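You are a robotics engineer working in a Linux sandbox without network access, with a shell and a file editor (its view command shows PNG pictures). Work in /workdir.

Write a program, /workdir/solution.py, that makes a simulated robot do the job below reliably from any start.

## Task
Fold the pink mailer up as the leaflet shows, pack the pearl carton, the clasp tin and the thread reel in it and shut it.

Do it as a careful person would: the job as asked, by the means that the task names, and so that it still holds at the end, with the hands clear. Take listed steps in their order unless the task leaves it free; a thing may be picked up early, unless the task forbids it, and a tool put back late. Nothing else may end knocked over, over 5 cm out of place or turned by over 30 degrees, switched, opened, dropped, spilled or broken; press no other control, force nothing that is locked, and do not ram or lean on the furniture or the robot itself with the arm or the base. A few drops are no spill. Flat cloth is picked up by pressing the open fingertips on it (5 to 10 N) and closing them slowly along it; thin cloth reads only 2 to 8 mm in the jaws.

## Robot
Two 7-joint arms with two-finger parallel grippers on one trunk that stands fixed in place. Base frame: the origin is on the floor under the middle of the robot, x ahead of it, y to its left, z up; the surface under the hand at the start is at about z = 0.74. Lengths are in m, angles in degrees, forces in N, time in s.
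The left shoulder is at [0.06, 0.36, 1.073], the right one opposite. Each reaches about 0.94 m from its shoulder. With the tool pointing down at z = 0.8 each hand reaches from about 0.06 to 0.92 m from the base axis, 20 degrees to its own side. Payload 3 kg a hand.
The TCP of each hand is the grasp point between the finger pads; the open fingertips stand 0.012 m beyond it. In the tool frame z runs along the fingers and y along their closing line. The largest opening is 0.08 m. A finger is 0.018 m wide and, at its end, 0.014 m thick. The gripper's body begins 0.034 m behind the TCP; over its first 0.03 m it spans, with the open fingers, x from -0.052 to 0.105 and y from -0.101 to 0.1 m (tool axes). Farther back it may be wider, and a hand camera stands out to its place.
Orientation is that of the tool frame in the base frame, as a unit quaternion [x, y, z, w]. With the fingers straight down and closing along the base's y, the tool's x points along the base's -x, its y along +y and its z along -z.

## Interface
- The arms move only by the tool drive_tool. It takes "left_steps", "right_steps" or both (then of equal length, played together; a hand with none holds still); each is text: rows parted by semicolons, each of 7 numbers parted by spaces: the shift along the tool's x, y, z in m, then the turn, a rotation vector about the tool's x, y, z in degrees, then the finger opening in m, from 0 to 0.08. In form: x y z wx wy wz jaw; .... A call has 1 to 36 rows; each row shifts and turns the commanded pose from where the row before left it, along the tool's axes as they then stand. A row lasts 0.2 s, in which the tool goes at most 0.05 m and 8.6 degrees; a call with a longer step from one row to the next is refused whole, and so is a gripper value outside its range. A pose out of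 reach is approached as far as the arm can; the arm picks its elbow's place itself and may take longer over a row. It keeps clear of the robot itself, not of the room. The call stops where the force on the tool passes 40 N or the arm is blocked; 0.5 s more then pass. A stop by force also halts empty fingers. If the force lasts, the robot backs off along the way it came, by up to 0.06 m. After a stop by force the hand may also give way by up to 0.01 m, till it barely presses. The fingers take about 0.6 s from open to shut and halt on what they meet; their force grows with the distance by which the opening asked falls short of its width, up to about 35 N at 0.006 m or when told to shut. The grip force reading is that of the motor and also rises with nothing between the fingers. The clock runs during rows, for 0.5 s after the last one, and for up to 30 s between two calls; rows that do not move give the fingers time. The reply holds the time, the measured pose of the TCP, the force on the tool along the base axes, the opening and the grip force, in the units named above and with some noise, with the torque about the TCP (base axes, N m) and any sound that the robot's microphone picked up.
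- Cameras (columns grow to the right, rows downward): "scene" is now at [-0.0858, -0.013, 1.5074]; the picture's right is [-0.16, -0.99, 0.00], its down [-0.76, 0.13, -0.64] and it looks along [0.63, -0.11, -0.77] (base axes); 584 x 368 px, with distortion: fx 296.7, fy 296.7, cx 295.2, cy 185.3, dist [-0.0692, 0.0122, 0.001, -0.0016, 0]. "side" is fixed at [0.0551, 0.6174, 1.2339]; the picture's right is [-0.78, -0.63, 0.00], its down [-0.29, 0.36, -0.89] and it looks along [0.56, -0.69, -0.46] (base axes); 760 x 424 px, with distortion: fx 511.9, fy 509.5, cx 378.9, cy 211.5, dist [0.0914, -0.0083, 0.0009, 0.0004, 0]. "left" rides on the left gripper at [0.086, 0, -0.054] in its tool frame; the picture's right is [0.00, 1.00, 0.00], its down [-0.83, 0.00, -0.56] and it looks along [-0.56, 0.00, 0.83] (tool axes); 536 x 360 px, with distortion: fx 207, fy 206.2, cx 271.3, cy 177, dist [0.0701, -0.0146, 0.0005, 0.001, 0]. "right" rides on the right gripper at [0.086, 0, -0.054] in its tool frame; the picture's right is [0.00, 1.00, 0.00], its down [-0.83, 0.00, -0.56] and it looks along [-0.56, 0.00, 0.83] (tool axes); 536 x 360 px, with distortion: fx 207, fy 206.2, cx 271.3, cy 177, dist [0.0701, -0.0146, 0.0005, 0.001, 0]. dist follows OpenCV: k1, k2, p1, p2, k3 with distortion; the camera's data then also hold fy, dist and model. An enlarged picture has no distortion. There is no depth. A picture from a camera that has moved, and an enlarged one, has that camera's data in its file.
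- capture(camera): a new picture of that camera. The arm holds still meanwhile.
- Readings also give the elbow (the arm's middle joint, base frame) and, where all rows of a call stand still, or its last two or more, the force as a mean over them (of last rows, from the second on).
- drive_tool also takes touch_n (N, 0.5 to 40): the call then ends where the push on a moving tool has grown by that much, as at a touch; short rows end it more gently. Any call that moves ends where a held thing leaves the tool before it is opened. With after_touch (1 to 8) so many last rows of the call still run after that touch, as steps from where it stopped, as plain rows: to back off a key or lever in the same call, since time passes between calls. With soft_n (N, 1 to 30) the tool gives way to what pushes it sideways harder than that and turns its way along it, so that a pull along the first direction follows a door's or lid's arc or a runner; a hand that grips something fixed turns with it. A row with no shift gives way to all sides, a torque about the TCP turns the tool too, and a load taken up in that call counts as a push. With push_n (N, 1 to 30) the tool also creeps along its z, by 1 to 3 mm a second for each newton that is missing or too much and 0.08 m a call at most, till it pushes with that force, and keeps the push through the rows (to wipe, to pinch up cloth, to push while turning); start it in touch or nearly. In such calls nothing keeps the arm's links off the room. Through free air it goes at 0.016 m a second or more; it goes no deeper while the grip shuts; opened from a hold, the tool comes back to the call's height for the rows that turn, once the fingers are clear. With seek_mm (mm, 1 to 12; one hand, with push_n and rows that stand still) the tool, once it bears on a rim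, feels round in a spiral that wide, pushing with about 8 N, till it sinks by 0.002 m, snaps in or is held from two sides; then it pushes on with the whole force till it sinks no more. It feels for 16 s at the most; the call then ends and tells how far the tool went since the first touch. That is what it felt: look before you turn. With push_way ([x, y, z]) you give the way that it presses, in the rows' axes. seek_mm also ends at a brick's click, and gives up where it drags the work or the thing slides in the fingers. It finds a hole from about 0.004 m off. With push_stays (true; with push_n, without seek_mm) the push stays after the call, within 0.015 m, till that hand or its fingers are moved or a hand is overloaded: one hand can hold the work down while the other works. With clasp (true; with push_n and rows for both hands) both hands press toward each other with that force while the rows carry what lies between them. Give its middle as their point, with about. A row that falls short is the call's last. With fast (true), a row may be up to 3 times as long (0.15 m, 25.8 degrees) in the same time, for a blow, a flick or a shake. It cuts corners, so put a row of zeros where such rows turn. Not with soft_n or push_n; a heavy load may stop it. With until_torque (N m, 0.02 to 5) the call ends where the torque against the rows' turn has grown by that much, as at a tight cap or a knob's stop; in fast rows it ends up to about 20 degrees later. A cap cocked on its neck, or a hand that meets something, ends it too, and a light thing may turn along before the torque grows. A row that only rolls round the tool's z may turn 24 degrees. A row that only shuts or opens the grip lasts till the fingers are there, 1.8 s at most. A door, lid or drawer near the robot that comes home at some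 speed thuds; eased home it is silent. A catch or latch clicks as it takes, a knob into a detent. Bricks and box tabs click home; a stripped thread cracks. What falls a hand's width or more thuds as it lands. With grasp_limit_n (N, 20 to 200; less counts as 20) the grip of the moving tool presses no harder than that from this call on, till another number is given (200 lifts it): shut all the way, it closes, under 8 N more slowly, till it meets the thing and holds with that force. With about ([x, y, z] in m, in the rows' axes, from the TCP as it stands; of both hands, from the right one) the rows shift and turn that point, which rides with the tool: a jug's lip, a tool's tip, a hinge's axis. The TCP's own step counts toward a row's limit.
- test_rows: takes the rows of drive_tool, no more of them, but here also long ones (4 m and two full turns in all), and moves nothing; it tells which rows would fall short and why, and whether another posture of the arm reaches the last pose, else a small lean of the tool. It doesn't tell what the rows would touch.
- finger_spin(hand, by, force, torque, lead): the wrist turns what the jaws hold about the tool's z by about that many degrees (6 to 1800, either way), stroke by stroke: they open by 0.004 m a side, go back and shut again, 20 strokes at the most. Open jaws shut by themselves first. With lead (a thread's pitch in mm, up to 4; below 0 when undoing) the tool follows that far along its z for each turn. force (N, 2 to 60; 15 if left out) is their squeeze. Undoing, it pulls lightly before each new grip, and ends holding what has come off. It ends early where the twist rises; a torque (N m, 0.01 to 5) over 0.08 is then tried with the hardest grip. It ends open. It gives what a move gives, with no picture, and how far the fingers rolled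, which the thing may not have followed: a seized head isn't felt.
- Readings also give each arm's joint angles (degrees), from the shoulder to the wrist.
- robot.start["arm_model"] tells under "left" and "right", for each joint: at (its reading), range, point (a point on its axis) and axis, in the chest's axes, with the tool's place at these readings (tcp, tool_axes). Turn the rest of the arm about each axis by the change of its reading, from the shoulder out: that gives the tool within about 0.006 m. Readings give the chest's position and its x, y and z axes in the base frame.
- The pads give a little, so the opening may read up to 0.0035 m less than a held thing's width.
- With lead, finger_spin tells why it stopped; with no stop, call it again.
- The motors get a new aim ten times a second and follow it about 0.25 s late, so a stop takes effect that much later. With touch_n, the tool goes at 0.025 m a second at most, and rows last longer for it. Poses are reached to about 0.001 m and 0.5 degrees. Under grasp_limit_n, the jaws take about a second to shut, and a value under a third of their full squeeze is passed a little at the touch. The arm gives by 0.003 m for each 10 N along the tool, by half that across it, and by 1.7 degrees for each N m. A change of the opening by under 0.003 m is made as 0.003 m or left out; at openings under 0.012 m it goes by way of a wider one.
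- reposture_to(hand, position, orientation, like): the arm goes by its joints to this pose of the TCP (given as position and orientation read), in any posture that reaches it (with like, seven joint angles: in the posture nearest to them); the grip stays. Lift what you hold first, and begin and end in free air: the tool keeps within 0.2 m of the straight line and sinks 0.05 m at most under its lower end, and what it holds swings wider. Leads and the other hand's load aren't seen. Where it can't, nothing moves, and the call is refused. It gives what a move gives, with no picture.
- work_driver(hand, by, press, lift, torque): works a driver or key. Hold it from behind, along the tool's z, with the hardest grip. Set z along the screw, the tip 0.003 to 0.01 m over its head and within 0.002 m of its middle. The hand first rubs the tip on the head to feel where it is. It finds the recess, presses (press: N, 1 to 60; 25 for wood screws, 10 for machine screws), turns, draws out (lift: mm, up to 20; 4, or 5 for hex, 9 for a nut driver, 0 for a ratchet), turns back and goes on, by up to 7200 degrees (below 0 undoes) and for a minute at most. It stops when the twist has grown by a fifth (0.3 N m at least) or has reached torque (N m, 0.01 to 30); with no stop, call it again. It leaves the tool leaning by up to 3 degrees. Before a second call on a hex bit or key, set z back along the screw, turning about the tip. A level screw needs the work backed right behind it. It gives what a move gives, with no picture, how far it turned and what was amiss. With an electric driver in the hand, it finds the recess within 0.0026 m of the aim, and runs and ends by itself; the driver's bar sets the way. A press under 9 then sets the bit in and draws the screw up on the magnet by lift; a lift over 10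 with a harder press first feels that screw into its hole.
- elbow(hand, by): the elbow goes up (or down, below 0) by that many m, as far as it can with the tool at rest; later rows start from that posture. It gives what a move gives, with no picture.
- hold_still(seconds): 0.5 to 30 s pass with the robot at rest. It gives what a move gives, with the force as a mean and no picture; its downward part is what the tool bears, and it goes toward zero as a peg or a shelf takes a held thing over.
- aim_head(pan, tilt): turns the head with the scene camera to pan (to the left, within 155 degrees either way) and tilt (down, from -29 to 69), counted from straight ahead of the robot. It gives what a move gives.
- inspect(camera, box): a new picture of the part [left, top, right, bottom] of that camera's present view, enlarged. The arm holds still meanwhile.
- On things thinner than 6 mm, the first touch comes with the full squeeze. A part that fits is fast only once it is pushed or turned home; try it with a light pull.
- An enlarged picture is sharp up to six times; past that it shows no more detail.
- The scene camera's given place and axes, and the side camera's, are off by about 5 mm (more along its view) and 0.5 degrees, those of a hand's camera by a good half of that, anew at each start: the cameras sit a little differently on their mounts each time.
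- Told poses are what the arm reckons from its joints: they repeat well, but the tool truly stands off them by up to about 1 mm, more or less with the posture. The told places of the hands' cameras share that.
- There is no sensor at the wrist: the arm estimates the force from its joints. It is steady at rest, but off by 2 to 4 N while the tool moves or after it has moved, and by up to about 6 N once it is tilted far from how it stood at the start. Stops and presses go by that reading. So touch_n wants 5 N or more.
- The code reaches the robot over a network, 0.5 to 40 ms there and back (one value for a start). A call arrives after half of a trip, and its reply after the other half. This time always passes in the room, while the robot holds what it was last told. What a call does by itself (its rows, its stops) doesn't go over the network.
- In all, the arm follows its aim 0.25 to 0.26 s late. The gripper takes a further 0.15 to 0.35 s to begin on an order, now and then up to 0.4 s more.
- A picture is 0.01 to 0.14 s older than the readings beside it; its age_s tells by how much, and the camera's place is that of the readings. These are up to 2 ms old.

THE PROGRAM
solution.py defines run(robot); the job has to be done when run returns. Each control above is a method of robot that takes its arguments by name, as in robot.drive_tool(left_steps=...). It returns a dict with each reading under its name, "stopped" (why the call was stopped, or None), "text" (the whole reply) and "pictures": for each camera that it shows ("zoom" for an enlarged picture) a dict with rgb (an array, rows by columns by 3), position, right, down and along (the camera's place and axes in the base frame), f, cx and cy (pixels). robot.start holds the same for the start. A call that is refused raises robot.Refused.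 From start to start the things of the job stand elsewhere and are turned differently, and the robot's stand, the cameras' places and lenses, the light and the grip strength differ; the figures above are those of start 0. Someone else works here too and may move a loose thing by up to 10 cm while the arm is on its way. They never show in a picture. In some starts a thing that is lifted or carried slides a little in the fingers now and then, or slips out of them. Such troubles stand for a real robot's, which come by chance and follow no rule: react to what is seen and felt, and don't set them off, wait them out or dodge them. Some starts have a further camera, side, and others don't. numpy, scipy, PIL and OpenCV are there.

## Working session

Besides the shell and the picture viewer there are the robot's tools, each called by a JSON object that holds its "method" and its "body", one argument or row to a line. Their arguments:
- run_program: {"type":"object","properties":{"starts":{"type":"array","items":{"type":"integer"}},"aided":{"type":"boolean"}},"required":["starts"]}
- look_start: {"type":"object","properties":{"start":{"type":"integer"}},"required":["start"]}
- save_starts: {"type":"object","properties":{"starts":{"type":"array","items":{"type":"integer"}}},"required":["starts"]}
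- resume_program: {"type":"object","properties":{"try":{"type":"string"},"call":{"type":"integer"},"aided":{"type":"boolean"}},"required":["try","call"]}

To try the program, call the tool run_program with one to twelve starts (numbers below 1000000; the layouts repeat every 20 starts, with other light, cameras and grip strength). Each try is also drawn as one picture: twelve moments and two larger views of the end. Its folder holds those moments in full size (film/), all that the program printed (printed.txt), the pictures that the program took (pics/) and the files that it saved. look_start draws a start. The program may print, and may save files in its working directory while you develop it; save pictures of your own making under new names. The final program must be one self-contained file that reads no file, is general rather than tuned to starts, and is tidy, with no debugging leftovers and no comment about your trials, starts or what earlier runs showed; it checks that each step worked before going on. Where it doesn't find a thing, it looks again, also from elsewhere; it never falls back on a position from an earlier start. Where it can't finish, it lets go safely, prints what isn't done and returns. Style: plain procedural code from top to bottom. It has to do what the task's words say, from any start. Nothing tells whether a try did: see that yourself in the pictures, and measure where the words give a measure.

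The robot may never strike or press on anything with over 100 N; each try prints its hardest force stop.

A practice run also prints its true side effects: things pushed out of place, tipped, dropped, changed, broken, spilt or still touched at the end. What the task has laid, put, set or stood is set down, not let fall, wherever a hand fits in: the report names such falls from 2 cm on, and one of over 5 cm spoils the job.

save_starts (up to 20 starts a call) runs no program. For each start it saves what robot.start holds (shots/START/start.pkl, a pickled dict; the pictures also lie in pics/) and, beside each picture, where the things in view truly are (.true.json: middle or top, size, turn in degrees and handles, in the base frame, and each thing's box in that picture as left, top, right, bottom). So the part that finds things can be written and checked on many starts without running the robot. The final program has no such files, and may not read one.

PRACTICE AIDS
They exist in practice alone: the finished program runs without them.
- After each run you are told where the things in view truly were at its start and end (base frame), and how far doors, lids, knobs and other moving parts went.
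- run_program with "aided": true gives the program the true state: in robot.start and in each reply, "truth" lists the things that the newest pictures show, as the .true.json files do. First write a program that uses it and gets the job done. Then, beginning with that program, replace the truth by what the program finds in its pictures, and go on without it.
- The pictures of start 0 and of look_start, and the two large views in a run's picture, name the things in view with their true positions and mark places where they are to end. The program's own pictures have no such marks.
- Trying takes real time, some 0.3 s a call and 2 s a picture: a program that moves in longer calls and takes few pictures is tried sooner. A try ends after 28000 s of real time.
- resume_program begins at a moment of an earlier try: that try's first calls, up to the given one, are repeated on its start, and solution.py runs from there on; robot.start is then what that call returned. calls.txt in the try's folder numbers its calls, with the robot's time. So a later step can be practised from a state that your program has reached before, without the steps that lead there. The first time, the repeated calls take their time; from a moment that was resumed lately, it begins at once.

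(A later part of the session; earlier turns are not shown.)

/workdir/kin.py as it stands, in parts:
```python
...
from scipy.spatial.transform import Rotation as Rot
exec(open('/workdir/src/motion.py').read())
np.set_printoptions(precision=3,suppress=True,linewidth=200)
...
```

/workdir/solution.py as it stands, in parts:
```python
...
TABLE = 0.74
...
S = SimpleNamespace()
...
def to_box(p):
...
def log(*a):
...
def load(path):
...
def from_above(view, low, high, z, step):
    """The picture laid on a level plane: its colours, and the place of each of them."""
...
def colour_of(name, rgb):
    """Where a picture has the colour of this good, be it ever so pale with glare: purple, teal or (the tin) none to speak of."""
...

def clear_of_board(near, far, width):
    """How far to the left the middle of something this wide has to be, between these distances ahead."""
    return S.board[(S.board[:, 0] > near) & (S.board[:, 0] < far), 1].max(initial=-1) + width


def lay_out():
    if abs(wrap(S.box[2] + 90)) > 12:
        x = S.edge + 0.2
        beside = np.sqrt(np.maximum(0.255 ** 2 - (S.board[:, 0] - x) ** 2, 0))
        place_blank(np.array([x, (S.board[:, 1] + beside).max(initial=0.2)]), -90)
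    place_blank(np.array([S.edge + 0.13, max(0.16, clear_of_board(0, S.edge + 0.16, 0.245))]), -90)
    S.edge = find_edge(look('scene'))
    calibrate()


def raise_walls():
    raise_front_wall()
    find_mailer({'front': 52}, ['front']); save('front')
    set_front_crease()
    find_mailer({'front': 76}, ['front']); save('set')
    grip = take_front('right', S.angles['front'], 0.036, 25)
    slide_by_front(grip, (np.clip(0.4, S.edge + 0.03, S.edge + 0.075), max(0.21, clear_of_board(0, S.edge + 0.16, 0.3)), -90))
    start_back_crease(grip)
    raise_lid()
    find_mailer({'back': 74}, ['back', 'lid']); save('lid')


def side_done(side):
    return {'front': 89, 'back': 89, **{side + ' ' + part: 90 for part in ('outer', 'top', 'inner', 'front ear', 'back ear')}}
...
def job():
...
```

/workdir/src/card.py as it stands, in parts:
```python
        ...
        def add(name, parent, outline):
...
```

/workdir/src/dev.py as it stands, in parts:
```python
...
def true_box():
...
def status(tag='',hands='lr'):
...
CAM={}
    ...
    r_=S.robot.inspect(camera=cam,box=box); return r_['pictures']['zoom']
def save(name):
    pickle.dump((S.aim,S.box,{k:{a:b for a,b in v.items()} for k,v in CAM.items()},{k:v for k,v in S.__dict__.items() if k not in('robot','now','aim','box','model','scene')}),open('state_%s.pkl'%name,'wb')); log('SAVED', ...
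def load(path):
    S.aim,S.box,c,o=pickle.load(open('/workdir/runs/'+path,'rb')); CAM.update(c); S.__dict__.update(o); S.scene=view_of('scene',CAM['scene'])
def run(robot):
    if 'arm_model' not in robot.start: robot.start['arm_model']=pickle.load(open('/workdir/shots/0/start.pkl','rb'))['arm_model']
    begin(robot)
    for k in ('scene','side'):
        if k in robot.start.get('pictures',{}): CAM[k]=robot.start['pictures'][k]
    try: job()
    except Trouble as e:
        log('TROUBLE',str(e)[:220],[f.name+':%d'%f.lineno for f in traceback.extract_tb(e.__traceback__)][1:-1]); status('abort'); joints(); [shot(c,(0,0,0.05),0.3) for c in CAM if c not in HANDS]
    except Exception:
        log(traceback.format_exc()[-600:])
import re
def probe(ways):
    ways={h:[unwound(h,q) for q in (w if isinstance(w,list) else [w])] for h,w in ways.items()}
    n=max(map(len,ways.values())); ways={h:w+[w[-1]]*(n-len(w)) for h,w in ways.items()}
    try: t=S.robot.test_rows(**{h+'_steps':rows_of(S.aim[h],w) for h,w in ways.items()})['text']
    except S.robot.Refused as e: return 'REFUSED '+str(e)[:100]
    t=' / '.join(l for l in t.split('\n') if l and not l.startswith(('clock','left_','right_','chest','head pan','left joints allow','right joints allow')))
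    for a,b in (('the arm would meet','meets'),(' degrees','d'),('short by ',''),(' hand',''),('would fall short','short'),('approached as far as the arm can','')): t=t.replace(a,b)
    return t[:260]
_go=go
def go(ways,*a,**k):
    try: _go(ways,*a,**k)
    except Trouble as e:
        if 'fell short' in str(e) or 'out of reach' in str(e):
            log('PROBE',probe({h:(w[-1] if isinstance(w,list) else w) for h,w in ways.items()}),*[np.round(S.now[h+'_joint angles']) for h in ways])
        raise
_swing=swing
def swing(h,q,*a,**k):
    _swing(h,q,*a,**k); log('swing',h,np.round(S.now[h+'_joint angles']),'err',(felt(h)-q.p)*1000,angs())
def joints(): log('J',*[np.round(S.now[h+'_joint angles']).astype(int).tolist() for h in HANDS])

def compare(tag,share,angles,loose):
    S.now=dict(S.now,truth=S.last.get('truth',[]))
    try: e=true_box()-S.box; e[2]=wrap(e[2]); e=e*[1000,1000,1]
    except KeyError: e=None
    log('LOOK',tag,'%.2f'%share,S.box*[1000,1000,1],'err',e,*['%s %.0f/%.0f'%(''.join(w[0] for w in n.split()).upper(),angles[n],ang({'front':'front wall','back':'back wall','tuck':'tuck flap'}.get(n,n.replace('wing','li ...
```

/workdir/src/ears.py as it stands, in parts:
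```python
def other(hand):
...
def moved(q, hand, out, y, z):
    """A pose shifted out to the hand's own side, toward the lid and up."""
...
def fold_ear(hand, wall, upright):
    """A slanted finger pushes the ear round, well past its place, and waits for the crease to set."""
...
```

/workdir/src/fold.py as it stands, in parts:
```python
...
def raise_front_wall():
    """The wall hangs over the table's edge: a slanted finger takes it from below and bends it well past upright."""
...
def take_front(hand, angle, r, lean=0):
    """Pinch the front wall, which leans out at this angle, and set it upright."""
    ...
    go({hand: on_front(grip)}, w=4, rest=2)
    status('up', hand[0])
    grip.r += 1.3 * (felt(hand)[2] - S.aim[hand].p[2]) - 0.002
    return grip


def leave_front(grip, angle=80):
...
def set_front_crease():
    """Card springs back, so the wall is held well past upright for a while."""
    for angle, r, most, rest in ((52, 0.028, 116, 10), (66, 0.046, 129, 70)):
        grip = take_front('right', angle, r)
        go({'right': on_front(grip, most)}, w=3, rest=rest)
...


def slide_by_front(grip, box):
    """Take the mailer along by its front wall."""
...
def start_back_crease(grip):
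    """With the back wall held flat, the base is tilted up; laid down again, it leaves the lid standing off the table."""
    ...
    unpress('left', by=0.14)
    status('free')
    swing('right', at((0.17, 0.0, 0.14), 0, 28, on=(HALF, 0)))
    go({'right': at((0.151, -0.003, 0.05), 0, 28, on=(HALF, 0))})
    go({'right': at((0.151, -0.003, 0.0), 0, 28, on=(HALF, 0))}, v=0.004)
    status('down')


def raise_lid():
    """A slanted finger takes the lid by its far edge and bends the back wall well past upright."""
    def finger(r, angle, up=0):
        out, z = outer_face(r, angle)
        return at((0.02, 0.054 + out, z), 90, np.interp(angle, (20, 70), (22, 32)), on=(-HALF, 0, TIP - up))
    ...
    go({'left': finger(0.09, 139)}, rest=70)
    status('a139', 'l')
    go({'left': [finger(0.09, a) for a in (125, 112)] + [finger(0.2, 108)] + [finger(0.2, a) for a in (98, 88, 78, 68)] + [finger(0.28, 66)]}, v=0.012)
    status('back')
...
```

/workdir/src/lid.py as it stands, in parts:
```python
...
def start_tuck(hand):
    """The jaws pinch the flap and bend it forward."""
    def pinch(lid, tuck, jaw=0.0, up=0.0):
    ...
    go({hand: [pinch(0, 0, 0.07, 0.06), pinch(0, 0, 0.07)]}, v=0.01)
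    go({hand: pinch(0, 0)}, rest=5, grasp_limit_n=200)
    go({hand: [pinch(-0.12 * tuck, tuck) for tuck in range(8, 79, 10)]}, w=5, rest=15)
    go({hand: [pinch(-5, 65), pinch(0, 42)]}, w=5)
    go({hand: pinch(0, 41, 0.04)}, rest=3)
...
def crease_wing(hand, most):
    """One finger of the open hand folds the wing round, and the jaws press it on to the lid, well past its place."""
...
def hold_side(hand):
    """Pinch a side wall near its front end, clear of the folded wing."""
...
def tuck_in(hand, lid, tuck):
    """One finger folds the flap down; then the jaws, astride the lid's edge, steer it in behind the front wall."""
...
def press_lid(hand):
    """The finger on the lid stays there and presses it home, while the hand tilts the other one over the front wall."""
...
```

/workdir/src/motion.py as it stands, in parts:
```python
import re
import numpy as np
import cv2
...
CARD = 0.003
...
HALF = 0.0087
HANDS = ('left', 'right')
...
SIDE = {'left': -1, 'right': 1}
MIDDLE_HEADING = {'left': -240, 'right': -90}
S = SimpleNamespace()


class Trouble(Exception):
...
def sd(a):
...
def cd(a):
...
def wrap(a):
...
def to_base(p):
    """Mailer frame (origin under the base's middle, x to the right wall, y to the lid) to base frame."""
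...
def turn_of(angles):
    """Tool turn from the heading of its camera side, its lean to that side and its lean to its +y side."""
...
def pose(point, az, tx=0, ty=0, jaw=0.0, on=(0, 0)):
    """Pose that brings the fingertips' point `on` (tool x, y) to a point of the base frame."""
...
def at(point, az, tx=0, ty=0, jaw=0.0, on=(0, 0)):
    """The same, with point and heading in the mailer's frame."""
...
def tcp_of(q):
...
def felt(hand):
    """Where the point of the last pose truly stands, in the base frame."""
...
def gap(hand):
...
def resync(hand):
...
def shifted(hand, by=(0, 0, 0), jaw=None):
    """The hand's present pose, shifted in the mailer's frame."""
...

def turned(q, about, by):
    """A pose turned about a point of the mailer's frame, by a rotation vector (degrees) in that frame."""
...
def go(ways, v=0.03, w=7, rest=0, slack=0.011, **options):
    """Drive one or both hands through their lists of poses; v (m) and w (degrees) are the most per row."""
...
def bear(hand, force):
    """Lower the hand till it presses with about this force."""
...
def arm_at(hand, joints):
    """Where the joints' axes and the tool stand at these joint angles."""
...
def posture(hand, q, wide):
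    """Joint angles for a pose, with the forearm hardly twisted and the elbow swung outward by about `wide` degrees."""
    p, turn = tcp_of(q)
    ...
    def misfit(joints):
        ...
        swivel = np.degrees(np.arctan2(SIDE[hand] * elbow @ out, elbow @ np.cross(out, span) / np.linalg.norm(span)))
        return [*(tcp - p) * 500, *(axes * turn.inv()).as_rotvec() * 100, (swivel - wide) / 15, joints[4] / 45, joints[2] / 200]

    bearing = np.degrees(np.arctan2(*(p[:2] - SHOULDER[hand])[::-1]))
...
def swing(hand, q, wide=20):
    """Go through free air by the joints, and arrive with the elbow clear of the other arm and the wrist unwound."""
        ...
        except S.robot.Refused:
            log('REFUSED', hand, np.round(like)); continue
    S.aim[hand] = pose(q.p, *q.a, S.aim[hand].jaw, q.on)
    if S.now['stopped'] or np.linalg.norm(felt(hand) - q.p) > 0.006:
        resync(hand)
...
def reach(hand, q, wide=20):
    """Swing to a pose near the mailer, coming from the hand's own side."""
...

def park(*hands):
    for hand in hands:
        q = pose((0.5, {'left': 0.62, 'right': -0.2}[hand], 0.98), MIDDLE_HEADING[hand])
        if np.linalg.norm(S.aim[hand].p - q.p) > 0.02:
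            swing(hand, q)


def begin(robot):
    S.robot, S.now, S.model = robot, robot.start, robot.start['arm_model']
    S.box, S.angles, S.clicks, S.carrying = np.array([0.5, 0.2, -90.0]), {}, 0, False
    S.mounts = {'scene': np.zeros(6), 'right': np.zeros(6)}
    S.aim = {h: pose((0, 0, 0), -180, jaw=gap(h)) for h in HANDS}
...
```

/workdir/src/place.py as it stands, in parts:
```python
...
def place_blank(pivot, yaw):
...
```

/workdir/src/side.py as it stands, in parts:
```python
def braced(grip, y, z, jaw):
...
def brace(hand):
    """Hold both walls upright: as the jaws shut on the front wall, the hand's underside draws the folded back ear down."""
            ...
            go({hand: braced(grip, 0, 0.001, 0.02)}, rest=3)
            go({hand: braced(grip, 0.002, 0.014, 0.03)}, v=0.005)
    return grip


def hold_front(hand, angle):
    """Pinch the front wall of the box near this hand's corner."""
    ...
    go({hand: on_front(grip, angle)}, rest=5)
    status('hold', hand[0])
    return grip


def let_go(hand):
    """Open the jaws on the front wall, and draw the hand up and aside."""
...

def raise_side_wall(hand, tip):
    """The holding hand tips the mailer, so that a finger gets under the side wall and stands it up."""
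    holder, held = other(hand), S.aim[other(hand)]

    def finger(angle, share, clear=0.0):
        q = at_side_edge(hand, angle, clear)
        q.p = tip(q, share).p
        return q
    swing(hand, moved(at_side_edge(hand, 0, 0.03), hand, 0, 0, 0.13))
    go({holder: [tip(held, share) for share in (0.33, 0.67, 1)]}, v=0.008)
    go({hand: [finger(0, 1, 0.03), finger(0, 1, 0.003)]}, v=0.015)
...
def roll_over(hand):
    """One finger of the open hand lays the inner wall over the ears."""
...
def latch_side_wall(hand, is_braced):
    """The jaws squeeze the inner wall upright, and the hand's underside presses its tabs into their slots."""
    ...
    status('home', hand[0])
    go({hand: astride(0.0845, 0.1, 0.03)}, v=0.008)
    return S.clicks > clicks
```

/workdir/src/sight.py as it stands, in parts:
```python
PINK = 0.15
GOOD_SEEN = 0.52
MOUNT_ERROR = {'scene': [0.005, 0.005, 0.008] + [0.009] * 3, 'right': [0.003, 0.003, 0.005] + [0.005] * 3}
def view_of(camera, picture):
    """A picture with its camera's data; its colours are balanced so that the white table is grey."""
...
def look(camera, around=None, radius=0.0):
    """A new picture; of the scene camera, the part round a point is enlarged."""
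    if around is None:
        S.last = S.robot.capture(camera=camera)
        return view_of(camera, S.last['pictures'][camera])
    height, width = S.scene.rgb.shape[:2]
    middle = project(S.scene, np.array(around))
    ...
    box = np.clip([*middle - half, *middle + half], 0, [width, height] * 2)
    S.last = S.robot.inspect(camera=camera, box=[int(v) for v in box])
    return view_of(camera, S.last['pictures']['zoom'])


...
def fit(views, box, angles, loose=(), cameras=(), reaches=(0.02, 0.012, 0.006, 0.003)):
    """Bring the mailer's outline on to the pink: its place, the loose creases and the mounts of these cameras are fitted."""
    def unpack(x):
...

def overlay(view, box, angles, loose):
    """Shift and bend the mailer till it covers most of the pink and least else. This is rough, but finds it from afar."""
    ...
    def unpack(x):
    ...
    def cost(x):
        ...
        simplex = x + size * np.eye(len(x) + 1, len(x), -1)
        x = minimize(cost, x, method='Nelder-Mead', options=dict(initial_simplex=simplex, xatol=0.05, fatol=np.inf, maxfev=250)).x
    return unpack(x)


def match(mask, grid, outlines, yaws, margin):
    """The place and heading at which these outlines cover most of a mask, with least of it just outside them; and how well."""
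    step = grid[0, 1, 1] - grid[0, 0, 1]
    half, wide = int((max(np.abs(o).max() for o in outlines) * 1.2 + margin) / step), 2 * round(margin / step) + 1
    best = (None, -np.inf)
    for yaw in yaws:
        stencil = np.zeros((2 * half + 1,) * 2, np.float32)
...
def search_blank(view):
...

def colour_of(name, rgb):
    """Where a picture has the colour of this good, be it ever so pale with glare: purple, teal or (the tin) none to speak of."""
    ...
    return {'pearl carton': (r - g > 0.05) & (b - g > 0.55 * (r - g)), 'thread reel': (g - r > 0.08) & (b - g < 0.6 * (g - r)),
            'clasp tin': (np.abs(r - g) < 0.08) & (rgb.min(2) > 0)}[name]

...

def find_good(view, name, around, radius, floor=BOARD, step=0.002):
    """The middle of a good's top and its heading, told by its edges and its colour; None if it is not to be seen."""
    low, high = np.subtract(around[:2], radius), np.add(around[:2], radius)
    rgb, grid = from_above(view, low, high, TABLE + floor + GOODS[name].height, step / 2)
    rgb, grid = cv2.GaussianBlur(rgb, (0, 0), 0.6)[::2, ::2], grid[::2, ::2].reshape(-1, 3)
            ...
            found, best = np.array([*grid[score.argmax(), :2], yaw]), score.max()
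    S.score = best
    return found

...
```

View /workdir/pics/a.png

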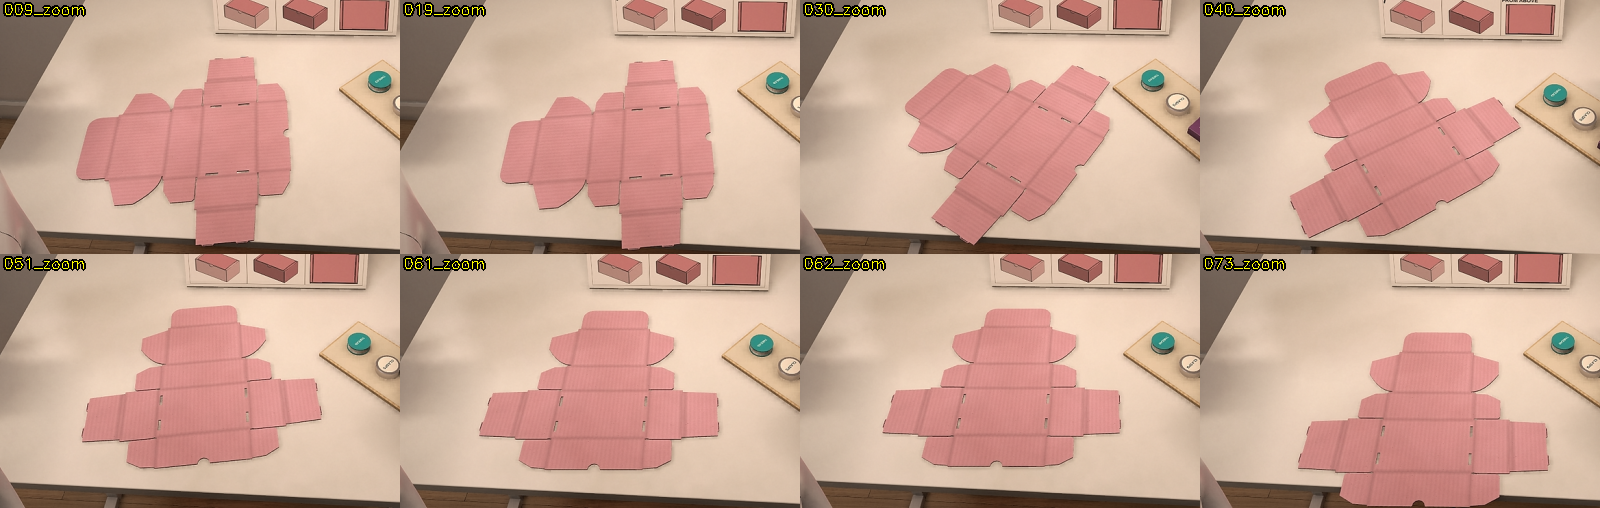

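```bash
cd /workdir && cat > t1.py <<'E'
exec(open('/workdir/vis.py').read())
for r,box in (('090_start0',(0.4916,0.1959,-90.7)),('090_start10',(0.5178,0.2021,-89)),('090_start13',(0.4976,0.1972,-89.7)),('090_start15',(0.4896,0.2449,-89.4))):
    S.box=np.array(box); S.mounts=pickle.load(open('runs/%s/state_left.pkl'%r,'rb'))[3]['mounts']
    F=sorted(glob.glob('runs/%s/pics/*_right.png'%r)); F=[f for f in F if np.linalg.norm(np.array(json.load(open(f[:-3]+'json'))['position'])[:2]-S.box[:2])<0.1 and json.load(open(f[:-3]+'json'))['position'][2]<0.96]
    for f in F[:3]:
        v=pic(f,'right'); rgb,grid=from_above(v,S.box[:2]-0.1,S.box[:2]+0.1,TABLE+0.025,0.002)
        R,G,B=np.moveaxis(np.log(rgb+12),-1,0); P=to_box(grid.reshape(-1,3)); ins=(np.abs(P[:,:2])<(0.06,0.025)).all(1)
        o=[]
        for m in (colour_of('pearl carton',rgb),(R-G>.05)&(B-G>0.8*(R-G)),np.abs(R-G)<0.2,colour_of('thread reel',rgb)):
            c=cv2.blur(m.astype(np.float32),(14,14)).ravel()*ins; o.append('%.2f@%d'%(c.max(),P[c.argmax(),0]*1000))
        print(f[5:],o)
E
python3 t1.py; ls -l --time-style=full-iso runs/090_start13/ runs/091_start10/solution.py| cut -c30- | head -20
```

```text
090_start0/pics/304_right.png ['1.00@-40', '0.85@-40', '0.12@-25', '0.00@101']
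090_start0/pics/320_right.png ['0.99@-32', '0.85@-11', '1.00@30', '0.00@101']
090_start0/pics/336_right.png ['0.77@-13', '0.72@-13', '1.00@26', '1.00@-29']
090_start10/pics/330_right.png ['1.00@-39', '0.84@-41', '0.14@-27', '0.00@98']
090_start10/pics/345_right.png ['0.99@-31', '0.86@-31', '1.00@29', '0.00@98']
090_start10/pics/351_right.png ['1.00@-43', '0.83@-47', '1.00@12', '0.00@98']
090_start13/pics/326_right.png ['0.99@-18', '0.86@-20', '0.12@-24', '0.00@99']
090_start13/pics/342_right.png ['0.99@-10', '0.89@-10', '1.00@29', '0.00@99']
090_start13/pics/359_right.png ['0.80@-14', '0.71@-16', '1.00@23', '1.00@-31']
090_start15/pics/340_right.png ['0.97@-40', '0.79@-40', '0.08@-26', '0.00@98']
090_start15/pics/356_right.png ['0.98@-34', '0.73@-34', '1.00@27', '0.00@98']
8 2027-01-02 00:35:23.563130982 +0000 runs/091_start10/solution.py



231 1970-01-01 00:00:00.000000000 +0000 calls.txt
096 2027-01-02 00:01:03.909786541 +0000 film
910 1970-01-01 00:00:00.000000000 +0000 film.png
272 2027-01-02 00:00:39.933730085 +0000 log.txt
096 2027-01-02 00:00:38.690028256 +0000 pics
  0 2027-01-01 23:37:50.357055379 +0000 printed.txt
381 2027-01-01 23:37:50.057727750 +0000 solution.py
932 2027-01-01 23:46:14.608170147 +0000 state_ear1.pkl
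862 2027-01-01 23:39:57.230253375 +0000 state_front.pkl
988 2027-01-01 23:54:38.020452335 +0000 state_left.pkl
104 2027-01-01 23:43:56.246346353 +0000 state_lid.pkl
988 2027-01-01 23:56:02.961153149 +0000 state_packed.pkl
726 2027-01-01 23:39:18.296460138 +0000 state_placed.pkl
983 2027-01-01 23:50:07.272795171 +0000 state_right.pkl
862 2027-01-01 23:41:23.651333588 +0000 state_set.pkl
061 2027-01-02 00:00:39.933730085 +0000 state_shut.pkl
```

```bash
cd /workdir && cp -r src src_090 && python3 - <<'E'
def sub(f,a,b):
    s=open(f).read(); assert s.count(a)==1,(f,a,s.count(a)); open(f,'w').write(s.replace(a,b))
m='src/motion.py'
sub(m,"S = SimpleNamespace()\n","ELBOW_LIMIT = -0.385\nS = SimpleNamespace()\n")
sub(m,'''with the forearm hardly twisted and the elbow swung outward by about `wide` degrees."""''','''with the elbow swung outward by about `wide` degrees, but off the wall at the right."""''')
sub(m,"        return [*(tcp - p) * 500, *(axes * turn.inv()).as_rotvec() * 100, (swivel - wide) / 15, joints[4] / 45, joints[2] / 200]\n",
"        ease = (swivel - wide) / 15, joints[4] / 45, joints[2] / 200, 200 * max(ELBOW_LIMIT - points[3, 1], 0)\n        return [*(tcp - p) * 500, *(axes * turn.inv()).as_rotvec() * 100, *ease]\n")
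sub(m,"            log('REFUSED', hand, np.round(like)); continue\n","            log('REFUSED', hand, np.round(like))\n            continue\n")
sub(m,'''def park(*hands):
    for hand in hands:
        q = pose((0.5, {'left': 0.62, 'right': -0.2}[hand], 0.98), MIDDLE_HEADING[hand])
        if np.linalg.norm(S.aim[hand].p - q.p) > 0.02:
            swing(hand, q)
''','''def is_at(hand, point):
    return np.linalg.norm(S.aim[hand].p - point) < 0.02


def park():
    for hand in HANDS:
        if not is_at(hand, PARKED[hand]):
            swing(hand, pose(PARKED[hand], MIDDLE_HEADING[hand]))


def check_pinch(hand, thickness=CARD):
    if not thickness - 0.002 < gap(hand) < thickness + 0.005:
        raise Trouble('the %s hand has missed the card' % hand)


def withdraw():
    """Let go of the card, and draw the hands back along their fingers, up and aside."""
    for hand in HANDS:
        resync(hand)
        q = S.aim[hand]
        q.jaw = max(gap(hand), 0.03) * (gap(hand) > 0.001)
        back = q.p + turn_of(q.a).apply((0, 0, -0.07))
        way = [q.p] * 5 + [back, back + (0, 0, 0.03), back + (0, -0.08 * SIDE[hand], 0.04)]
        try:
            if not is_at(hand, PARKED[hand]):
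                go({hand: [pose(p, *q.a, q.jaw, q.on) for p in way]}, v=0.012, slack=0.05)
        except Trouble as why:
            print('On the way out: %s' % why)
''')
sub(m,"ELBOW_LIMIT =","PARKED = {'left': (0.5, 0.62, 0.98), 'right': (0.5, -0.2, 0.98)}\nELBOW_LIMIT =")

f='src/fold.py'
sub(f,"    status('up', hand[0])\n","    status('up', hand[0])\n    check_pinch(hand)\n")
sub(f,'''    for angle, r, most, rest in ((52, 0.028, 116, 10), (66, 0.046, 129, 70)):
''','''    rounds = (52, 0.028, 116, 10), (66, 0.046, 129, 70)
    for angle, r, most, rest in rounds[int(S.angles['front'] > 64):]:
''')
sub(f,'''    status('free')
    swing('right', at((0.17, 0.0, 0.14), 0, 28, on=(HALF, 0)))
    go({'right': at((0.151, -0.003, 0.05), 0, 28, on=(HALF, 0))})
    go({'right': at((0.151, -0.003, 0.0), 0, 28, on=(HALF, 0))}, v=0.004)
    status('down')
''','''    status('free')


def hold_down():
    """The right hand presses its side wall flat on the table, so that the mailer can neither slide nor tip."""
    swing('right', at((0.17, 0.0, 0.14), 0, 28, on=(HALF, 0)))
    go({'right': at((0.151, -0.003, 0.05), 0, 28, on=(HALF, 0))})
    go({'right': at((0.151, -0.003, 0.0), 0, 28, on=(HALF, 0))}, v=0.004)
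    bear('right', 17)
    status('down')
''')
sub(f,"    status('a139', 'l')\n","    status('a139')\n")

f='src/side.py'
sub(f,'''            go({hand: braced(grip, 0.002, 0.014, 0.03)}, v=0.005)
    return grip
''','''            go({hand: braced(grip, 0.002, 0.014, 0.03)}, v=0.005)
    check_pinch(hand)
''')
sub(f,"    status('hold', hand[0])\n    return grip\n","    status('hold', hand[0])\n    check_pinch(hand)\n")
sub(f,'''def raise_side_wall(hand, tip):
    """The holding hand tips the mailer, so that a finger gets under the side wall and stands it up."""
    holder, held = other(hand), S.aim[other(hand)]
''','''def tipped(q, share):
    return turned(q, (0, 0.054, 0), (-26 * share, 0, 0))


def raise_side_wall(hand):
    """The holding hand tips the mailer, so that a finger gets under the side wall and stands it up."""
    holder, held = other(hand), S.aim[other(hand)]
''')
s=open(f).read(); s=s.replace('tip(q, share).p','tipped(q, share).p').replace('tip(held, share)','tipped(held, share)'); open(f,'w').write(s)
sub(f,"    go({hand: astride(0.0845, 0.1, 0.03)}, v=0.008)\n    return S.clicks > clicks\n","    go({hand: astride(0.0845, 0.1, 0.03)}, v=0.008)\n    go({hand: moved(S.aim[hand], hand, 0.15, -0.02, 0.03)})\n    if S.clicks > clicks:\n        S.latched.add(hand)\n")
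sub('src/motion.py',"S.box, S.angles, S.clicks, S.carrying = np.array([0.5, 0.2, -90.0]), {}, 0, False\n","S.angles, S.latched, S.clicks, S.carrying = {}, set(), 0, False\n")

f='src/lid.py'
sub(f,"    go({hand: pinch(0, 0)}, rest=5, grasp_limit_n=200)\n","    go({hand: pinch(0, 0)}, rest=5, grasp_limit_n=200)\n    check_pinch(hand)\n")
sub(f,"    status('hold', hand[0])\n","    status('hold', hand[0])\n    check_pinch(hand, 0.009)\n")

f='src/sight.py'
sub(f,'''        S.last = S.robot.capture(camera=camera)
        return view_of(camera, S.last['pictures'][camera])
''','''        return view_of(camera, S.robot.capture(camera=camera)['pictures'][camera])
''')
sub(f,'''    S.last = S.robot.inspect(camera=camera, box=[int(v) for v in box])
    return view_of(camera, S.last['pictures']['zoom'])
''','''    return view_of(camera, S.robot.inspect(camera=camera, box=[int(v) for v in box])['pictures']['zoom'])


def hand_view():
    S.now = S.robot.hold_still(seconds=0.5)
    return look('right')


def turn_head(pan=3, tilt=52):
    S.now = S.robot.aim_head(pan=pan, tilt=tilt)
    S.scene = look('scene')
''')
sub(f,"    S.score = best\n","    note(best)\n")
sub(f,'''def overlay(view, box, angles, loose):''','''def overlay(view, box, angles, loose=()):''')
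sub(f,'''        x = minimize(cost, x, method='Nelder-Mead', options=dict(initial_simplex=simplex, xatol=0.05, fatol=np.inf, maxfev=250)).x
    return unpack(x)
''','''        x = minimize(cost, x, method='Nelder-Mead', options=dict(initial_simplex=simplex, xatol=0.05, fatol=np.inf, maxfev=250)).x
    return *unpack(x), cost(x)


def locate(view, box, guesses, loose):
    """The mailer's place and angles, from the guess that fits best; and the share of its outline that the picture bears out."""
    rough = [overlay(view, overlay(view, box, angles)[0], angles, loose) for angles in guesses]
    box, angles, _ = min(rough, key=lambda found: found[2])
    return fit([view], box, angles, loose, reaches=(0.008, 0.005, 0.003))
''')
sub(f,"def colour_of(name, rgb):","def colour_of(name, rgb, grey=0.08):")
sub(f,"(np.abs(r - g) < 0.08)","(np.abs(r - g) < grey)")
open(f,'a').write('''

def mailer_view(radius=0.3):
    return look('scene', to_base((0, 0.04, 0.04)), radius)


def mailer_views():
    """One picture after another to find the mailer in: from the head, with the head turned, and from the hand."""
    yield mailer_view()
    turn_head(14, 48)
    wider = mailer_view(0.42)
    turn_head()
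    yield wider
    swing('right', pose((0.45, 0.1, TABLE + 0.34), -135))
    above = hand_view()
    park()
    yield above


def find_mailer(expected=None, loose=()):
    """With the hands aside, see where the mailer is, whether it has changed as expected, and how these creases stand."""
    park()
    guesses = [{**S.angles, **expected}, S.angles] if expected else [S.angles]
    is_flat = max(guesses[0].values(), default=0) < 10
    for view in mailer_views():
        box, angles, share = locate(view, search_blank(view) if is_flat else S.box, guesses, loose)
        compare('', box, share, angles, loose)
        if share > MAILER_SEEN:
            S.box, S.angles = box, angles
            return angles
    raise Trouble('the mailer is not to be made out')
''')
sub(f,"GOOD_SEEN =","MAILER_SEEN = 0.58\nGOOD_SEEN =")

f='src/place.py'
s=open(f).read()
s+='''

def clear_of_board(near, far, width):
    """How far to the left the middle of something this wide has to be, between these distances ahead."""
    return S.board[(S.board[:, 0] > near) & (S.board[:, 0] < far), 1].max(initial=-1) + width


def calibrate():
    """The flat blank, seen by a hand's camera from three sides, shows how the cameras truly sit."""
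    views = [mailer_view()]
    for az in (-180, -90, 0):
        swing('right', pose(to_base((0, 0.06, 0.22)) + (0.07 * cd(az), 0.07 * sd(az), 0), az))
        views.append(hand_view())
    S.box = fit(views, S.box, S.angles, cameras=('scene', 'right'), reaches=(0.02, 0.012, 0.006, 0.003, 0.003))[0]
    log('MOUNTS', *[S.mounts[c] * 1000 for c in S.mounts])
    find_mailer()


def lay_out():
    """Turn the blank so that its lid points away, and draw it near till its front wall hangs over the table's edge."""
    if abs(wrap(S.box[2] + 90)) > 12:
        x = S.edge + 0.2
        beside = np.sqrt(np.maximum(0.285 ** 2 - (S.board[:, 0] - x) ** 2, 0))
        place_blank(np.array([x, (S.board[:, 1] + beside).max(initial=0.2)]), -90)
    place_blank(np.array([S.edge + 0.13, max(0.16, clear_of_board(0, S.edge + 0.17, 0.25))]), -90)
    S.edge = find_edge(look('scene'))
    calibrate()
'''
open(f,'w').write(s)
E
cat > src/pack.py <<'E'

BOARD = 0.01
GRIP_ABOVE = 0.006
GOODS = {'pearl carton': SimpleNamespace(width=0.05, height=0.018, x=-0.03, floor=CARD),
         'clasp tin': SimpleNamespace(width=0.049, height=0.017, x=0.031, floor=CARD),
         'thread reel': SimpleNamespace(width=0.048, height=0.017, x=-0.028, floor=CARD + 0.018)}
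LOOKOUTS = ((0.5, -0.2, -180), (0.62, -0.2, -180), (0.48, -0.2, -30), (0.5, -0.1, -90))


def search_good(name):
    """Look for a good all over its part of the table: with the head, then with the hand from one place after another."""
    middle = (S.edge + 0.27, -0.15, TABLE)
    place = find_good(look('scene', middle, 0.36), name, middle, 0.33)
    for x, y, az in LOOKOUTS:
        if place is None:
            swing('right', pose((x, y, TABLE + 0.26), az), 0)
            place = find_good(hand_view(), name, middle, 0.33)
    if place is None:
        raise Trouble('the %s is not to be seen' % name)
    return place


def over_good(name, z, jaw):
    """The jaws across a good. The hand's camera is kept to the side of the table that is free."""
    x, y, yaw = S.places[name]
    heading = -150 + wrap(2 * (yaw + 150)) / 2 if name == 'pearl carton' else -225 + 45 * (S.tries % 3)
    return pose((x, y, TABLE + z), heading, -4, 0, jaw)


def holds(name):
    return abs(gap('right') + 0.001 - GOODS[name].width) < 0.004


def take_good(name):
    """Hover over a good till the hand's camera has it right below, feel for the floor beside it, and grip it."""
    wide = GOODS[name].width + 0.02
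    for _ in range(4):
        last = S.places[name]
        swing('right', over_good(name, 0.12, wide), 0)
        go({'right': over_good(name, 0.12, wide)}, rest=2)
        seen = find_good(look('right'), name, last, 0.16)
        log('GOOD', name, '%.2f' % S.score, last * [1000, 1000, 1], seen if seen is None else seen * [1000, 1000, 1], good_truth(name))
        S.places[name] = search_good(name) if seen is None else seen
        if seen is not None and np.linalg.norm(seen[:2] - last[:2]) < 0.03:
            break
    go({'right': over_good(name, 0.042, wide)}, v=0.02)
    go({'right': over_good(name, BOARD + GRIP_ABOVE, wide)}, v=0.004, touch_n=8)
    go({'right': over_good(name, GRIP_ABOVE, wide)}, v=0.003, rest=1)
    floor = BOARD * (felt('right')[2] > TABLE + GRIP_ABOVE + 0.002)
    status('floor', 'r')
    go({'right': over_good(name, floor + GRIP_ABOVE, wide)})
    go({'right': over_good(name, floor + GRIP_ABOVE, 0)}, rest=7, grasp_limit_n=20)
    status('grip', 'r')
    if not holds(name):
        raise Trouble('the %s is not in the jaws' % name)


def in_mailer(x, z, jaw=0.0):
    return at((x, 0, z), -90, 2, 0, jaw)


def lower_good(q):
    """Go down till this pose, or till the good bears on something."""
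    try:
        go({'right': q}, v=0.005, rest=1, touch_n=8)
    except Trouble as why:
        log('TOUCH', why)
        if S.aim['right'].p[2] > TABLE + 0.05:
            raise


def put_good(name):
    """Carry the good low over the table and over the side wall, and let it go as deep down as the hand fits in."""
    good = GOODS[name]
    go({'right': [shifted('right', (0, 0, 0.034)), in_mailer(0.26, 0.05)]}, v=0.02)
    box, _, share = locate(mailer_view(), S.box, [S.angles], ())
    compare('put', box, share, S.angles, ())
    if share > MAILER_SEEN:
        S.box = box
    go({'right': [in_mailer(0.24, 0.05), in_mailer(0.15, 0.095), in_mailer(good.x, 0.095), in_mailer(good.x, 0.075)]}, v=0.02)
    lower_good(in_mailer(good.x, max(0.0225, good.floor + GRIP_ABOVE + 0.003)))
    status('low', 'r')


def open_on(name):
    S.carrying = False
    go({'right': shifted('right', jaw=GOODS[name].width + 0.008)}, rest=4)
    go({'right': shifted('right', (0, 0, max(0, TABLE + 0.125 - S.aim['right'].p[2])))}, v=0.02)


def pack(name):
    """Bring a good into the mailer. Should anything stop the hand, the good is set down where it was taken."""
    take_good(name)
    taken, S.carrying = S.aim['right'], True
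    try:
        put_good(name)
    except Trouble:
        S.carrying = False
        if holds(name):
            go({'right': [shifted('right', (0, 0, 0.04)), over_good(name, 0.1, 0)]}, v=0.02)
            lower_good(taken)
            open_on(name)
        raise
    open_on(name)


def is_packed(name):
    """Look down into the mailer for the good's colour; if it is not there, find where it lies."""
    above = in_mailer(0, 0.125, 0.07)
    if np.linalg.norm(S.aim['right'].p - above.p) > 0.04:
        find_mailer()
        reach('right', above)
    go({'right': above}, v=0.02, rest=2)
    rgb, grid = from_above(look('right'), S.box[:2] - 0.1, S.box[:2] + 0.1, TABLE + 0.025, 0.002)
    go({'right': shifted('right', (0.2, 0, 0))})
    cover = cv2.blur(colour_of(name, rgb, 0.2).astype(np.float32), (12, 12)).ravel()
    inside = (np.abs(to_box(grid.reshape(-1, 3))[:, :2]) < (0.06, 0.03)).all(1)
    log('INSIDE', name, '%.2f' % cover[inside].max(), good_truth(name))
    if cover[inside].max() > 0.7:
        return True
    S.places[name] = search_good(name)
    return False
E
cat > src/main.py <<'E'

def survey():
    turn_head()
    S.box, S.edge = search_blank(S.scene), find_edge(S.scene)
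    S.places = {name: search_good(name) for name in GOODS}
    S.board = board_under(S.places.values())


def has_things():
    find_mailer()
    return len(S.places) == len(GOODS)


def lift_front():
    lay_out()
    save('placed')
    raise_front_wall()


def front_is_lifted():
    return find_mailer({'front': 52}, ['front'])['front'] > 35


def front_stands():
    return find_mailer({'front': 76}, ['front'])['front'] > 69


def stand_back_wall():
    grip = take_front('right', 76, 0.036, 25)
    slide_by_front(grip, (np.clip(0.4, S.edge + 0.03, S.edge + 0.075), max(0.21, clear_of_board(0, S.edge + 0.16, 0.3)), -90))
    if S.angles.get('back', 0) < 12:
        start_back_crease(grip)
    else:
        leave_front(grip)
    hold_down()
    raise_lid()


def back_stands():
    return find_mailer({'front': 74, 'back': 76}, ['back', 'lid'])['back'] > 68


def fold_first_ear():
    grip = take_front('right', 74, 0.044, 25)
    x = max(0.49, S.edge + 0.13)
    slide_by_front(grip, (x, max(0.2, clear_of_board(x - 0.07, x + 0.07, 0.27)), -90))
    fold_ear('left', 'back', S.angles['back'])
    leave_front(grip)
    go({'right': shifted('right', (0.15, 0, 0.05))})


def ear_is_in():
    return find_mailer({'back': 67, 'left back ear': 75}, ['back', 'lid', 'left back ear'])['left back ear'] > 60


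def close_side(hand):
    """Fold in the ears at this hand's side, roll the side wall over them and click its tabs home."""
    is_first = not S.latched
    if is_first:
        brace(other(hand))
        box, angles, share = fit([mailer_view()], S.box, {**S.angles, 'front': 90, 'back': 85}, ['back', 'lid'])
        compare('glance', box, share, angles, ['back', 'lid'])
        if angles['back'] < 77:
            raise Trouble('the back wall is not drawn upright')
    else:
        hold_front(other(hand), 87)
    fold_ear(hand, 'front', 93 if is_first else 88)
    fold_ear(hand, 'back', 91 if is_first else 86)
    raise_side_wall(hand)
    roll_over(hand)
    latch_side_wall(hand, is_first)


def side_is_closed(side):
    parts = [side + ' ' + part for part in ('outer', 'top', 'inner', 'front ear', 'back ear')]
    if side in S.latched:
        return find_mailer({'front': 89, 'back': 89, **dict.fromkeys(parts, 90)}, [parts[0], 'lid'])[parts[0]] > 70
    find_mailer(dict(zip(parts, (55, 45, 60, 80, 80))), ['front', 'back', *parts[:3]])
    return False


def crease_right_flaps():
    hold_front('left', 88.5)
    if S.angles.get('tuck', 0) < 25:
        start_tuck('right')
    crease_wing('right', 163)
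    let_go('left')


def right_flaps_are_in():
    angles = find_mailer({'right outer': 90, 'left outer': 90, 'tuck': 41, 'right wing': 97}, ['lid', 'tuck', 'right wing'])
    return angles['tuck'] > 25 and angles['right wing'] > 80


def crease_left_wing():
    hold_side('right')
    crease_wing('left', 163)
    let_go('right')


def left_wing_is_in():
    return find_mailer({'right wing': 97, 'left wing': 97}, ['lid', 'left wing'])['left wing'] > 85


def shut():
    if S.angles['lid'] < 20:
        tuck_in('left', 0, 41)
    elif S.angles['lid'] < 68:
        tuck_in('left', 45, 70)
    press_lid('left')


def is_shut():
    """Seen from low down at its side, a lid that is not home stands over the walls."""
    find_mailer({'lid': 90, 'tuck': 88})
    beside = at((0.3, 0, 0.08), 0, 25, jaw=0.08)
    swing('right', moved(beside, 'right', 0, 0, 0.08), 0)
    go({'right': beside}, rest=3)
    view = hand_view()
    go({'right': shifted('right', (0, 0, 0.1))})
    guesses = [{**S.angles, 'lid': lid, 'tuck': tuck} for lid, tuck in ((90, 88), (55, 70), (0, 41))]
    box, S.angles, share = locate(view, S.box, guesses, ['lid'])
    compare('side', box, share, S.angles, ['lid'])
    park()
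    return S.angles['lid'] > 85


STEPS = [('find the things', survey, has_things, ()),
         ('lift the front wall', lift_front, front_is_lifted, ()),
         ('stand the front wall up', set_front_crease, front_stands, ()),
         ('stand the back wall up', stand_back_wall, back_stands, ()),
         ('fold the first ear in', fold_first_ear, ear_is_in, ()),
         *[('close the %s side' % side, close_side, side_is_closed, (side,)) for side in ('right', 'left')],
         *[('pack the ' + name, pack, is_packed, (name,)) for name in GOODS],
         ('fold the flap and the right wing', crease_right_flaps, right_flaps_are_in, ()),
         ('fold the left wing', crease_left_wing, left_wing_is_in, ()),
         ('shut the lid', shut, is_shut, ())]


def insist(words, step, has_worked, args):
    """Do a step, and again if need be, till a look shows that it has worked."""
    for S.tries in range(4):
        try:
            step(*args)
        except (Trouble, S.robot.Refused) as why:
            print('Trying to %s: %s' % (words, why))
            trouble(why)
            withdraw()
        if has_worked(*args):
            return
    raise Trouble('four tries to %s have failed' % words)


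def run(robot):
    begin(robot)
    for k, step in enumerate(STEPS):
        try:
            insist(*step)
        except (Trouble, robot.Refused) as why:
            trouble(why)
            withdraw()
            print('Stopped: %s. Not done: %s.' % (why, '; '.join(words for words, *_ in STEPS[k:])))
            return
    print('The mailer is folded up, packed and shut.')
E
python3 - <<'E'
s=open('/workdir/src/dev.py').read()
a=s.index('def save(name):'); b=s.index('import re\n')
s=s[:a]+'''def save(name):
    pickle.dump((S.aim,S.box,{k:{a:b for a,b in v.items()} for k,v in CAM.items()},{k:v for k,v in S.__dict__.items() if k not in('robot','now','aim','box','model','scene','last')}),open('state_%s.pkl'%name,'wb')); log('SAVED',name,'clock',S.now['clock'],'call',S.calls)
def load(path):
    S.aim,S.box,c,o=pickle.load(open('/workdir/runs/'+path,'rb')); CAM.update(c); S.__dict__.update(o); S.scene=view_of('scene',CAM['scene'])
class Proxy:
    def __init__(s,r): s.r=r; s.start=r.start; s.Refused=r.Refused; S.calls=0; S.elbow=0
    def __getattr__(s,n):
        f=getattr(s.r,n)
        def call(**k):
            o=f(**k); S.calls+=1
            if n in('capture','inspect'): S.last=o
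            if n=='capture' and k['camera']=='scene': CAM['scene']=o['pictures']['scene']
            if 'right_elbow' in o:
                if o['right_elbow'][1]<min(S.elbow-0.003,-0.392): log('ELBOW %.0f'%(o['right_elbow'][1]*1000),n)
                S.elbow=o['right_elbow'][1]
            if n!='test_rows':
                ex=[l for l in o['text'].split('\\n') if re.search('leant|thud|slid|slip|left the tool|crack|touch',l) and not l.startswith('stops so far')]
                if ex: log('TEXT',S.calls,' / '.join(ex)[:200])
            return o
        return call
def trouble(e):
    log('TROUBLE',str(e)[:160],[f.name+':%d'%f.lineno for f in traceback.extract_tb(e.__traceback__)][1:-1]); status('abort'); joints()
    if hasattr(S,'scene'): look('scene',to_base((0,0,0.05)),0.3)
def note(x): S.score=x
def good_truth(name):
    t=S.last.get('truth',[]); t={x['name']:x for x in (t['things'] if isinstance(t,dict) else t)}.get(name)
    return t and (np.array(t['centre'])*1000,t['yaw'])
_insist=insist
def insist(words,*a):
    log('==',words,'t=%.0f'%S.now['clock']); _insist(words,*a); save(str([w for w,*_ in STEPS].index(words)))
def stages(a=0,b=99):
    for step in STEPS[a:b]: insist(*step)
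_run=run
def run(robot):
    if 'arm_model' not in robot.start: robot.start['arm_model']=pickle.load(open('/workdir/shots/0/start.pkl','rb'))['arm_model']
    for k in ('scene','side'):
        if k in robot.start.get('pictures',{}): CAM[k]=robot.start['pictures'][k]
    try:
        if 'job' not in globals(): return _run(Proxy(robot))
        begin(Proxy(robot)); job()
    except Trouble as e: trouble(e)
    except Exception: log(traceback.format_exc()[-700:])
'''+s[b:]
a=s.index('def compare(')
s=s[:a]+'''def compare(tag,box,share,angles,loose):
    S.now=dict(S.now,truth=S.last.get('truth',[]))
    try: e=true_box()-box; e[2]=wrap(e[2]); e=e*[1000,1000,1]
    except KeyError: e=None
    log('LOOK',tag,'%.2f'%share,box*[1000,1000,1],'err',e,*['%s %.0f'%(''.join(w[0] for w in n.split()).upper(),angles[n]) for n in loose])
'''
open('/workdir/src/dev.py','w').write(s)
E
cat > mk.sh <<'E'
#!/bin/bash
cd /workdir; cat src/motion.py src/card.py src/sight.py src/place.py src/fold.py src/ears.py src/side.py src/pack.py src/lid.py src/main.py src/dev.py "$@" > solution.py; python3 -m py_compile solution.py; python3 -m pyflakes solution.py 2>/dev/null | head; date
E
cat > show.sh <<'E'
#!/bin/bash
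R=$(ls -d /workdir/runs/$1 /workdir/runs/$1_* 2>/dev/null| head -1); echo "# $(basename $R)"
sed 's/[LR]IW=\(8[89]\|9[0-3]\) //g; s/[LR]WT=\(8[7-9]\|9[01]\) //g; s/  */ /g' $R/log.txt | grep -v '^SAVED' | grep -E "${2:-.}" | grep -Ev "${3:-^swing}" | cut -c1-${W:-200}
[ -z "$2" ] && grep SAVED $R/log.txt | awk '{printf "%s=%s ",$2,$6}'; echo
E
python3 - <<'E'
def sub(f,a,b):
    s=open(f).read(); assert s.count(a)==1,(f,a,s.count(a)); open(f,'w').write(s.replace(a,b))
sub('/workdir/src/motion.py',"S.angles, S.latched, S.clicks, S.carrying = {}, set(), 0, False","S.angles, S.places, S.latched, S.clicks, S.carrying = {}, {}, set(), 0, False")
sub('/workdir/src/sight.py',"def find_good(view, name, around, radius, floor=BOARD, step=0.002):","def find_good(view, name, around, radius, step=0.002):")
sub('/workdir/src/sight.py',"TABLE + floor + GOODS","TABLE + BOARD + GOODS")
E
./mk.sh
```

```text
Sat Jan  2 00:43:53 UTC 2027
```

```bash
cd /workdir && python3 - <<'E'
def sub(f,a,b):
    s=open(f).read(); assert s.count(a)==1,(f,a,s.count(a)); open(f,'w').write(s.replace(a,b))
sub('src/sight.py',"is_flat = max(guesses[0].values(), default=0) < 10","was_flat = max(S.angles.values(), default=0) < 10")
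sub('src/sight.py',"if is_flat else","if was_flat else")
sub('src/pack.py',"[shifted('right', (0, 0, 0.04)), over_good(name, 0.1, 0)]","[at_height('right', 0.095), over_good(name, 0.095, 0)]")
sub('src/pack.py',"shifted('right', (0, 0, max(0, TABLE + 0.125 - S.aim['right'].p[2])))","at_height('right', 0.125)")
sub('src/motion.py',"def turned(q, about, by):","def at_height(hand, z):\n    return shifted(hand, (0, 0, TABLE + z - S.aim[hand].p[2]))\n\n\ndef turned(q, about, by):")
sub('src/main.py',"    for S.tries in range(4):\n","    for tries in range(4):\n        S.tries = tries\n")
E
./mk.sh; cat > t1.py <<'E'
src=open('/workdir/solution.py').read()
exec(src)
import ast,builtins
names={n.id for n in ast.walk(ast.parse(src)) if isinstance(n,ast.Name) and isinstance(n.ctx,ast.Load)}
stores={n.id for n in ast.walk(ast.parse(src)) if isinstance(n,ast.Name) and isinstance(n.ctx,ast.Store)}|{a.arg for n in ast.walk(ast.parse(src)) if isinstance(n,ast.arguments) for a in n.args+[x for x in (n.vararg,n.kwarg) if x]}|{n.name for n in ast.walk(ast.parse(src)) if isinstance(n,(ast.FunctionDef,ast.ExceptHandler))}
print('undefined',[n for n in names if n not in globals() and n not in stores and not hasattr(builtins,n)])
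st=pickle.load(open('/workdir/shots/0/start.pkl','rb')); S.now=st; S.model=st['arm_model']
for q,w in ((pose(PARKED['right'],-90),20),(pose((0.5,-0.2,1.0),-180),0),(pose((0.48,-0.2,1.0),-30),0),(pose((0.367,-0.425,0.86),-225,-4),0),(pose((0.49,-0.1,0.9),-90,25),0),(pose((0.45,0.1,1.08),-135),20)):
    J=posture('right',q,w); print(J,arm_at('right',J)[0][3]*1000,(arm_at('right',J)[1]-tcp_of(q)[0])*1000)
E
cp t1.py lint.py; python3 t1.py
```

```text
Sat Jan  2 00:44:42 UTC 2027
undefined ['job']
[ 66.  -10.6 -45.8 139.6 -10.2  48.2 -62.5] [ 113.3 -385.2 1394.2] [ 0.  0. -0.]
[ 20.   -9.2  -0.  138.5   0.   50.7  20. ] [  88.7 -349.3 1398.2] [-0. -0. -0.]
[  20.8  -12.4   -0.   141.9    0.    50.5 -129.2] [  71.7 -355.3 1399.4] [-0. -0. -0.]
[-68.8 -26.4  66.9 166.   46.5  38.4  -0.4] [  90.3 -228.4 1370.5] [ 0.6 -0.1 -0.1]
[-22.9   7.5  50.9 142.4  39.1  26.3 -97.2] [ 170.3 -336.9 1379.6] [0. 0. 0.]
[ -8.1  17.9  64.2 103.8 -17.3  69.   16.3] [ 200.5 -304.8 1362.6] [0. 0. 0.]
```

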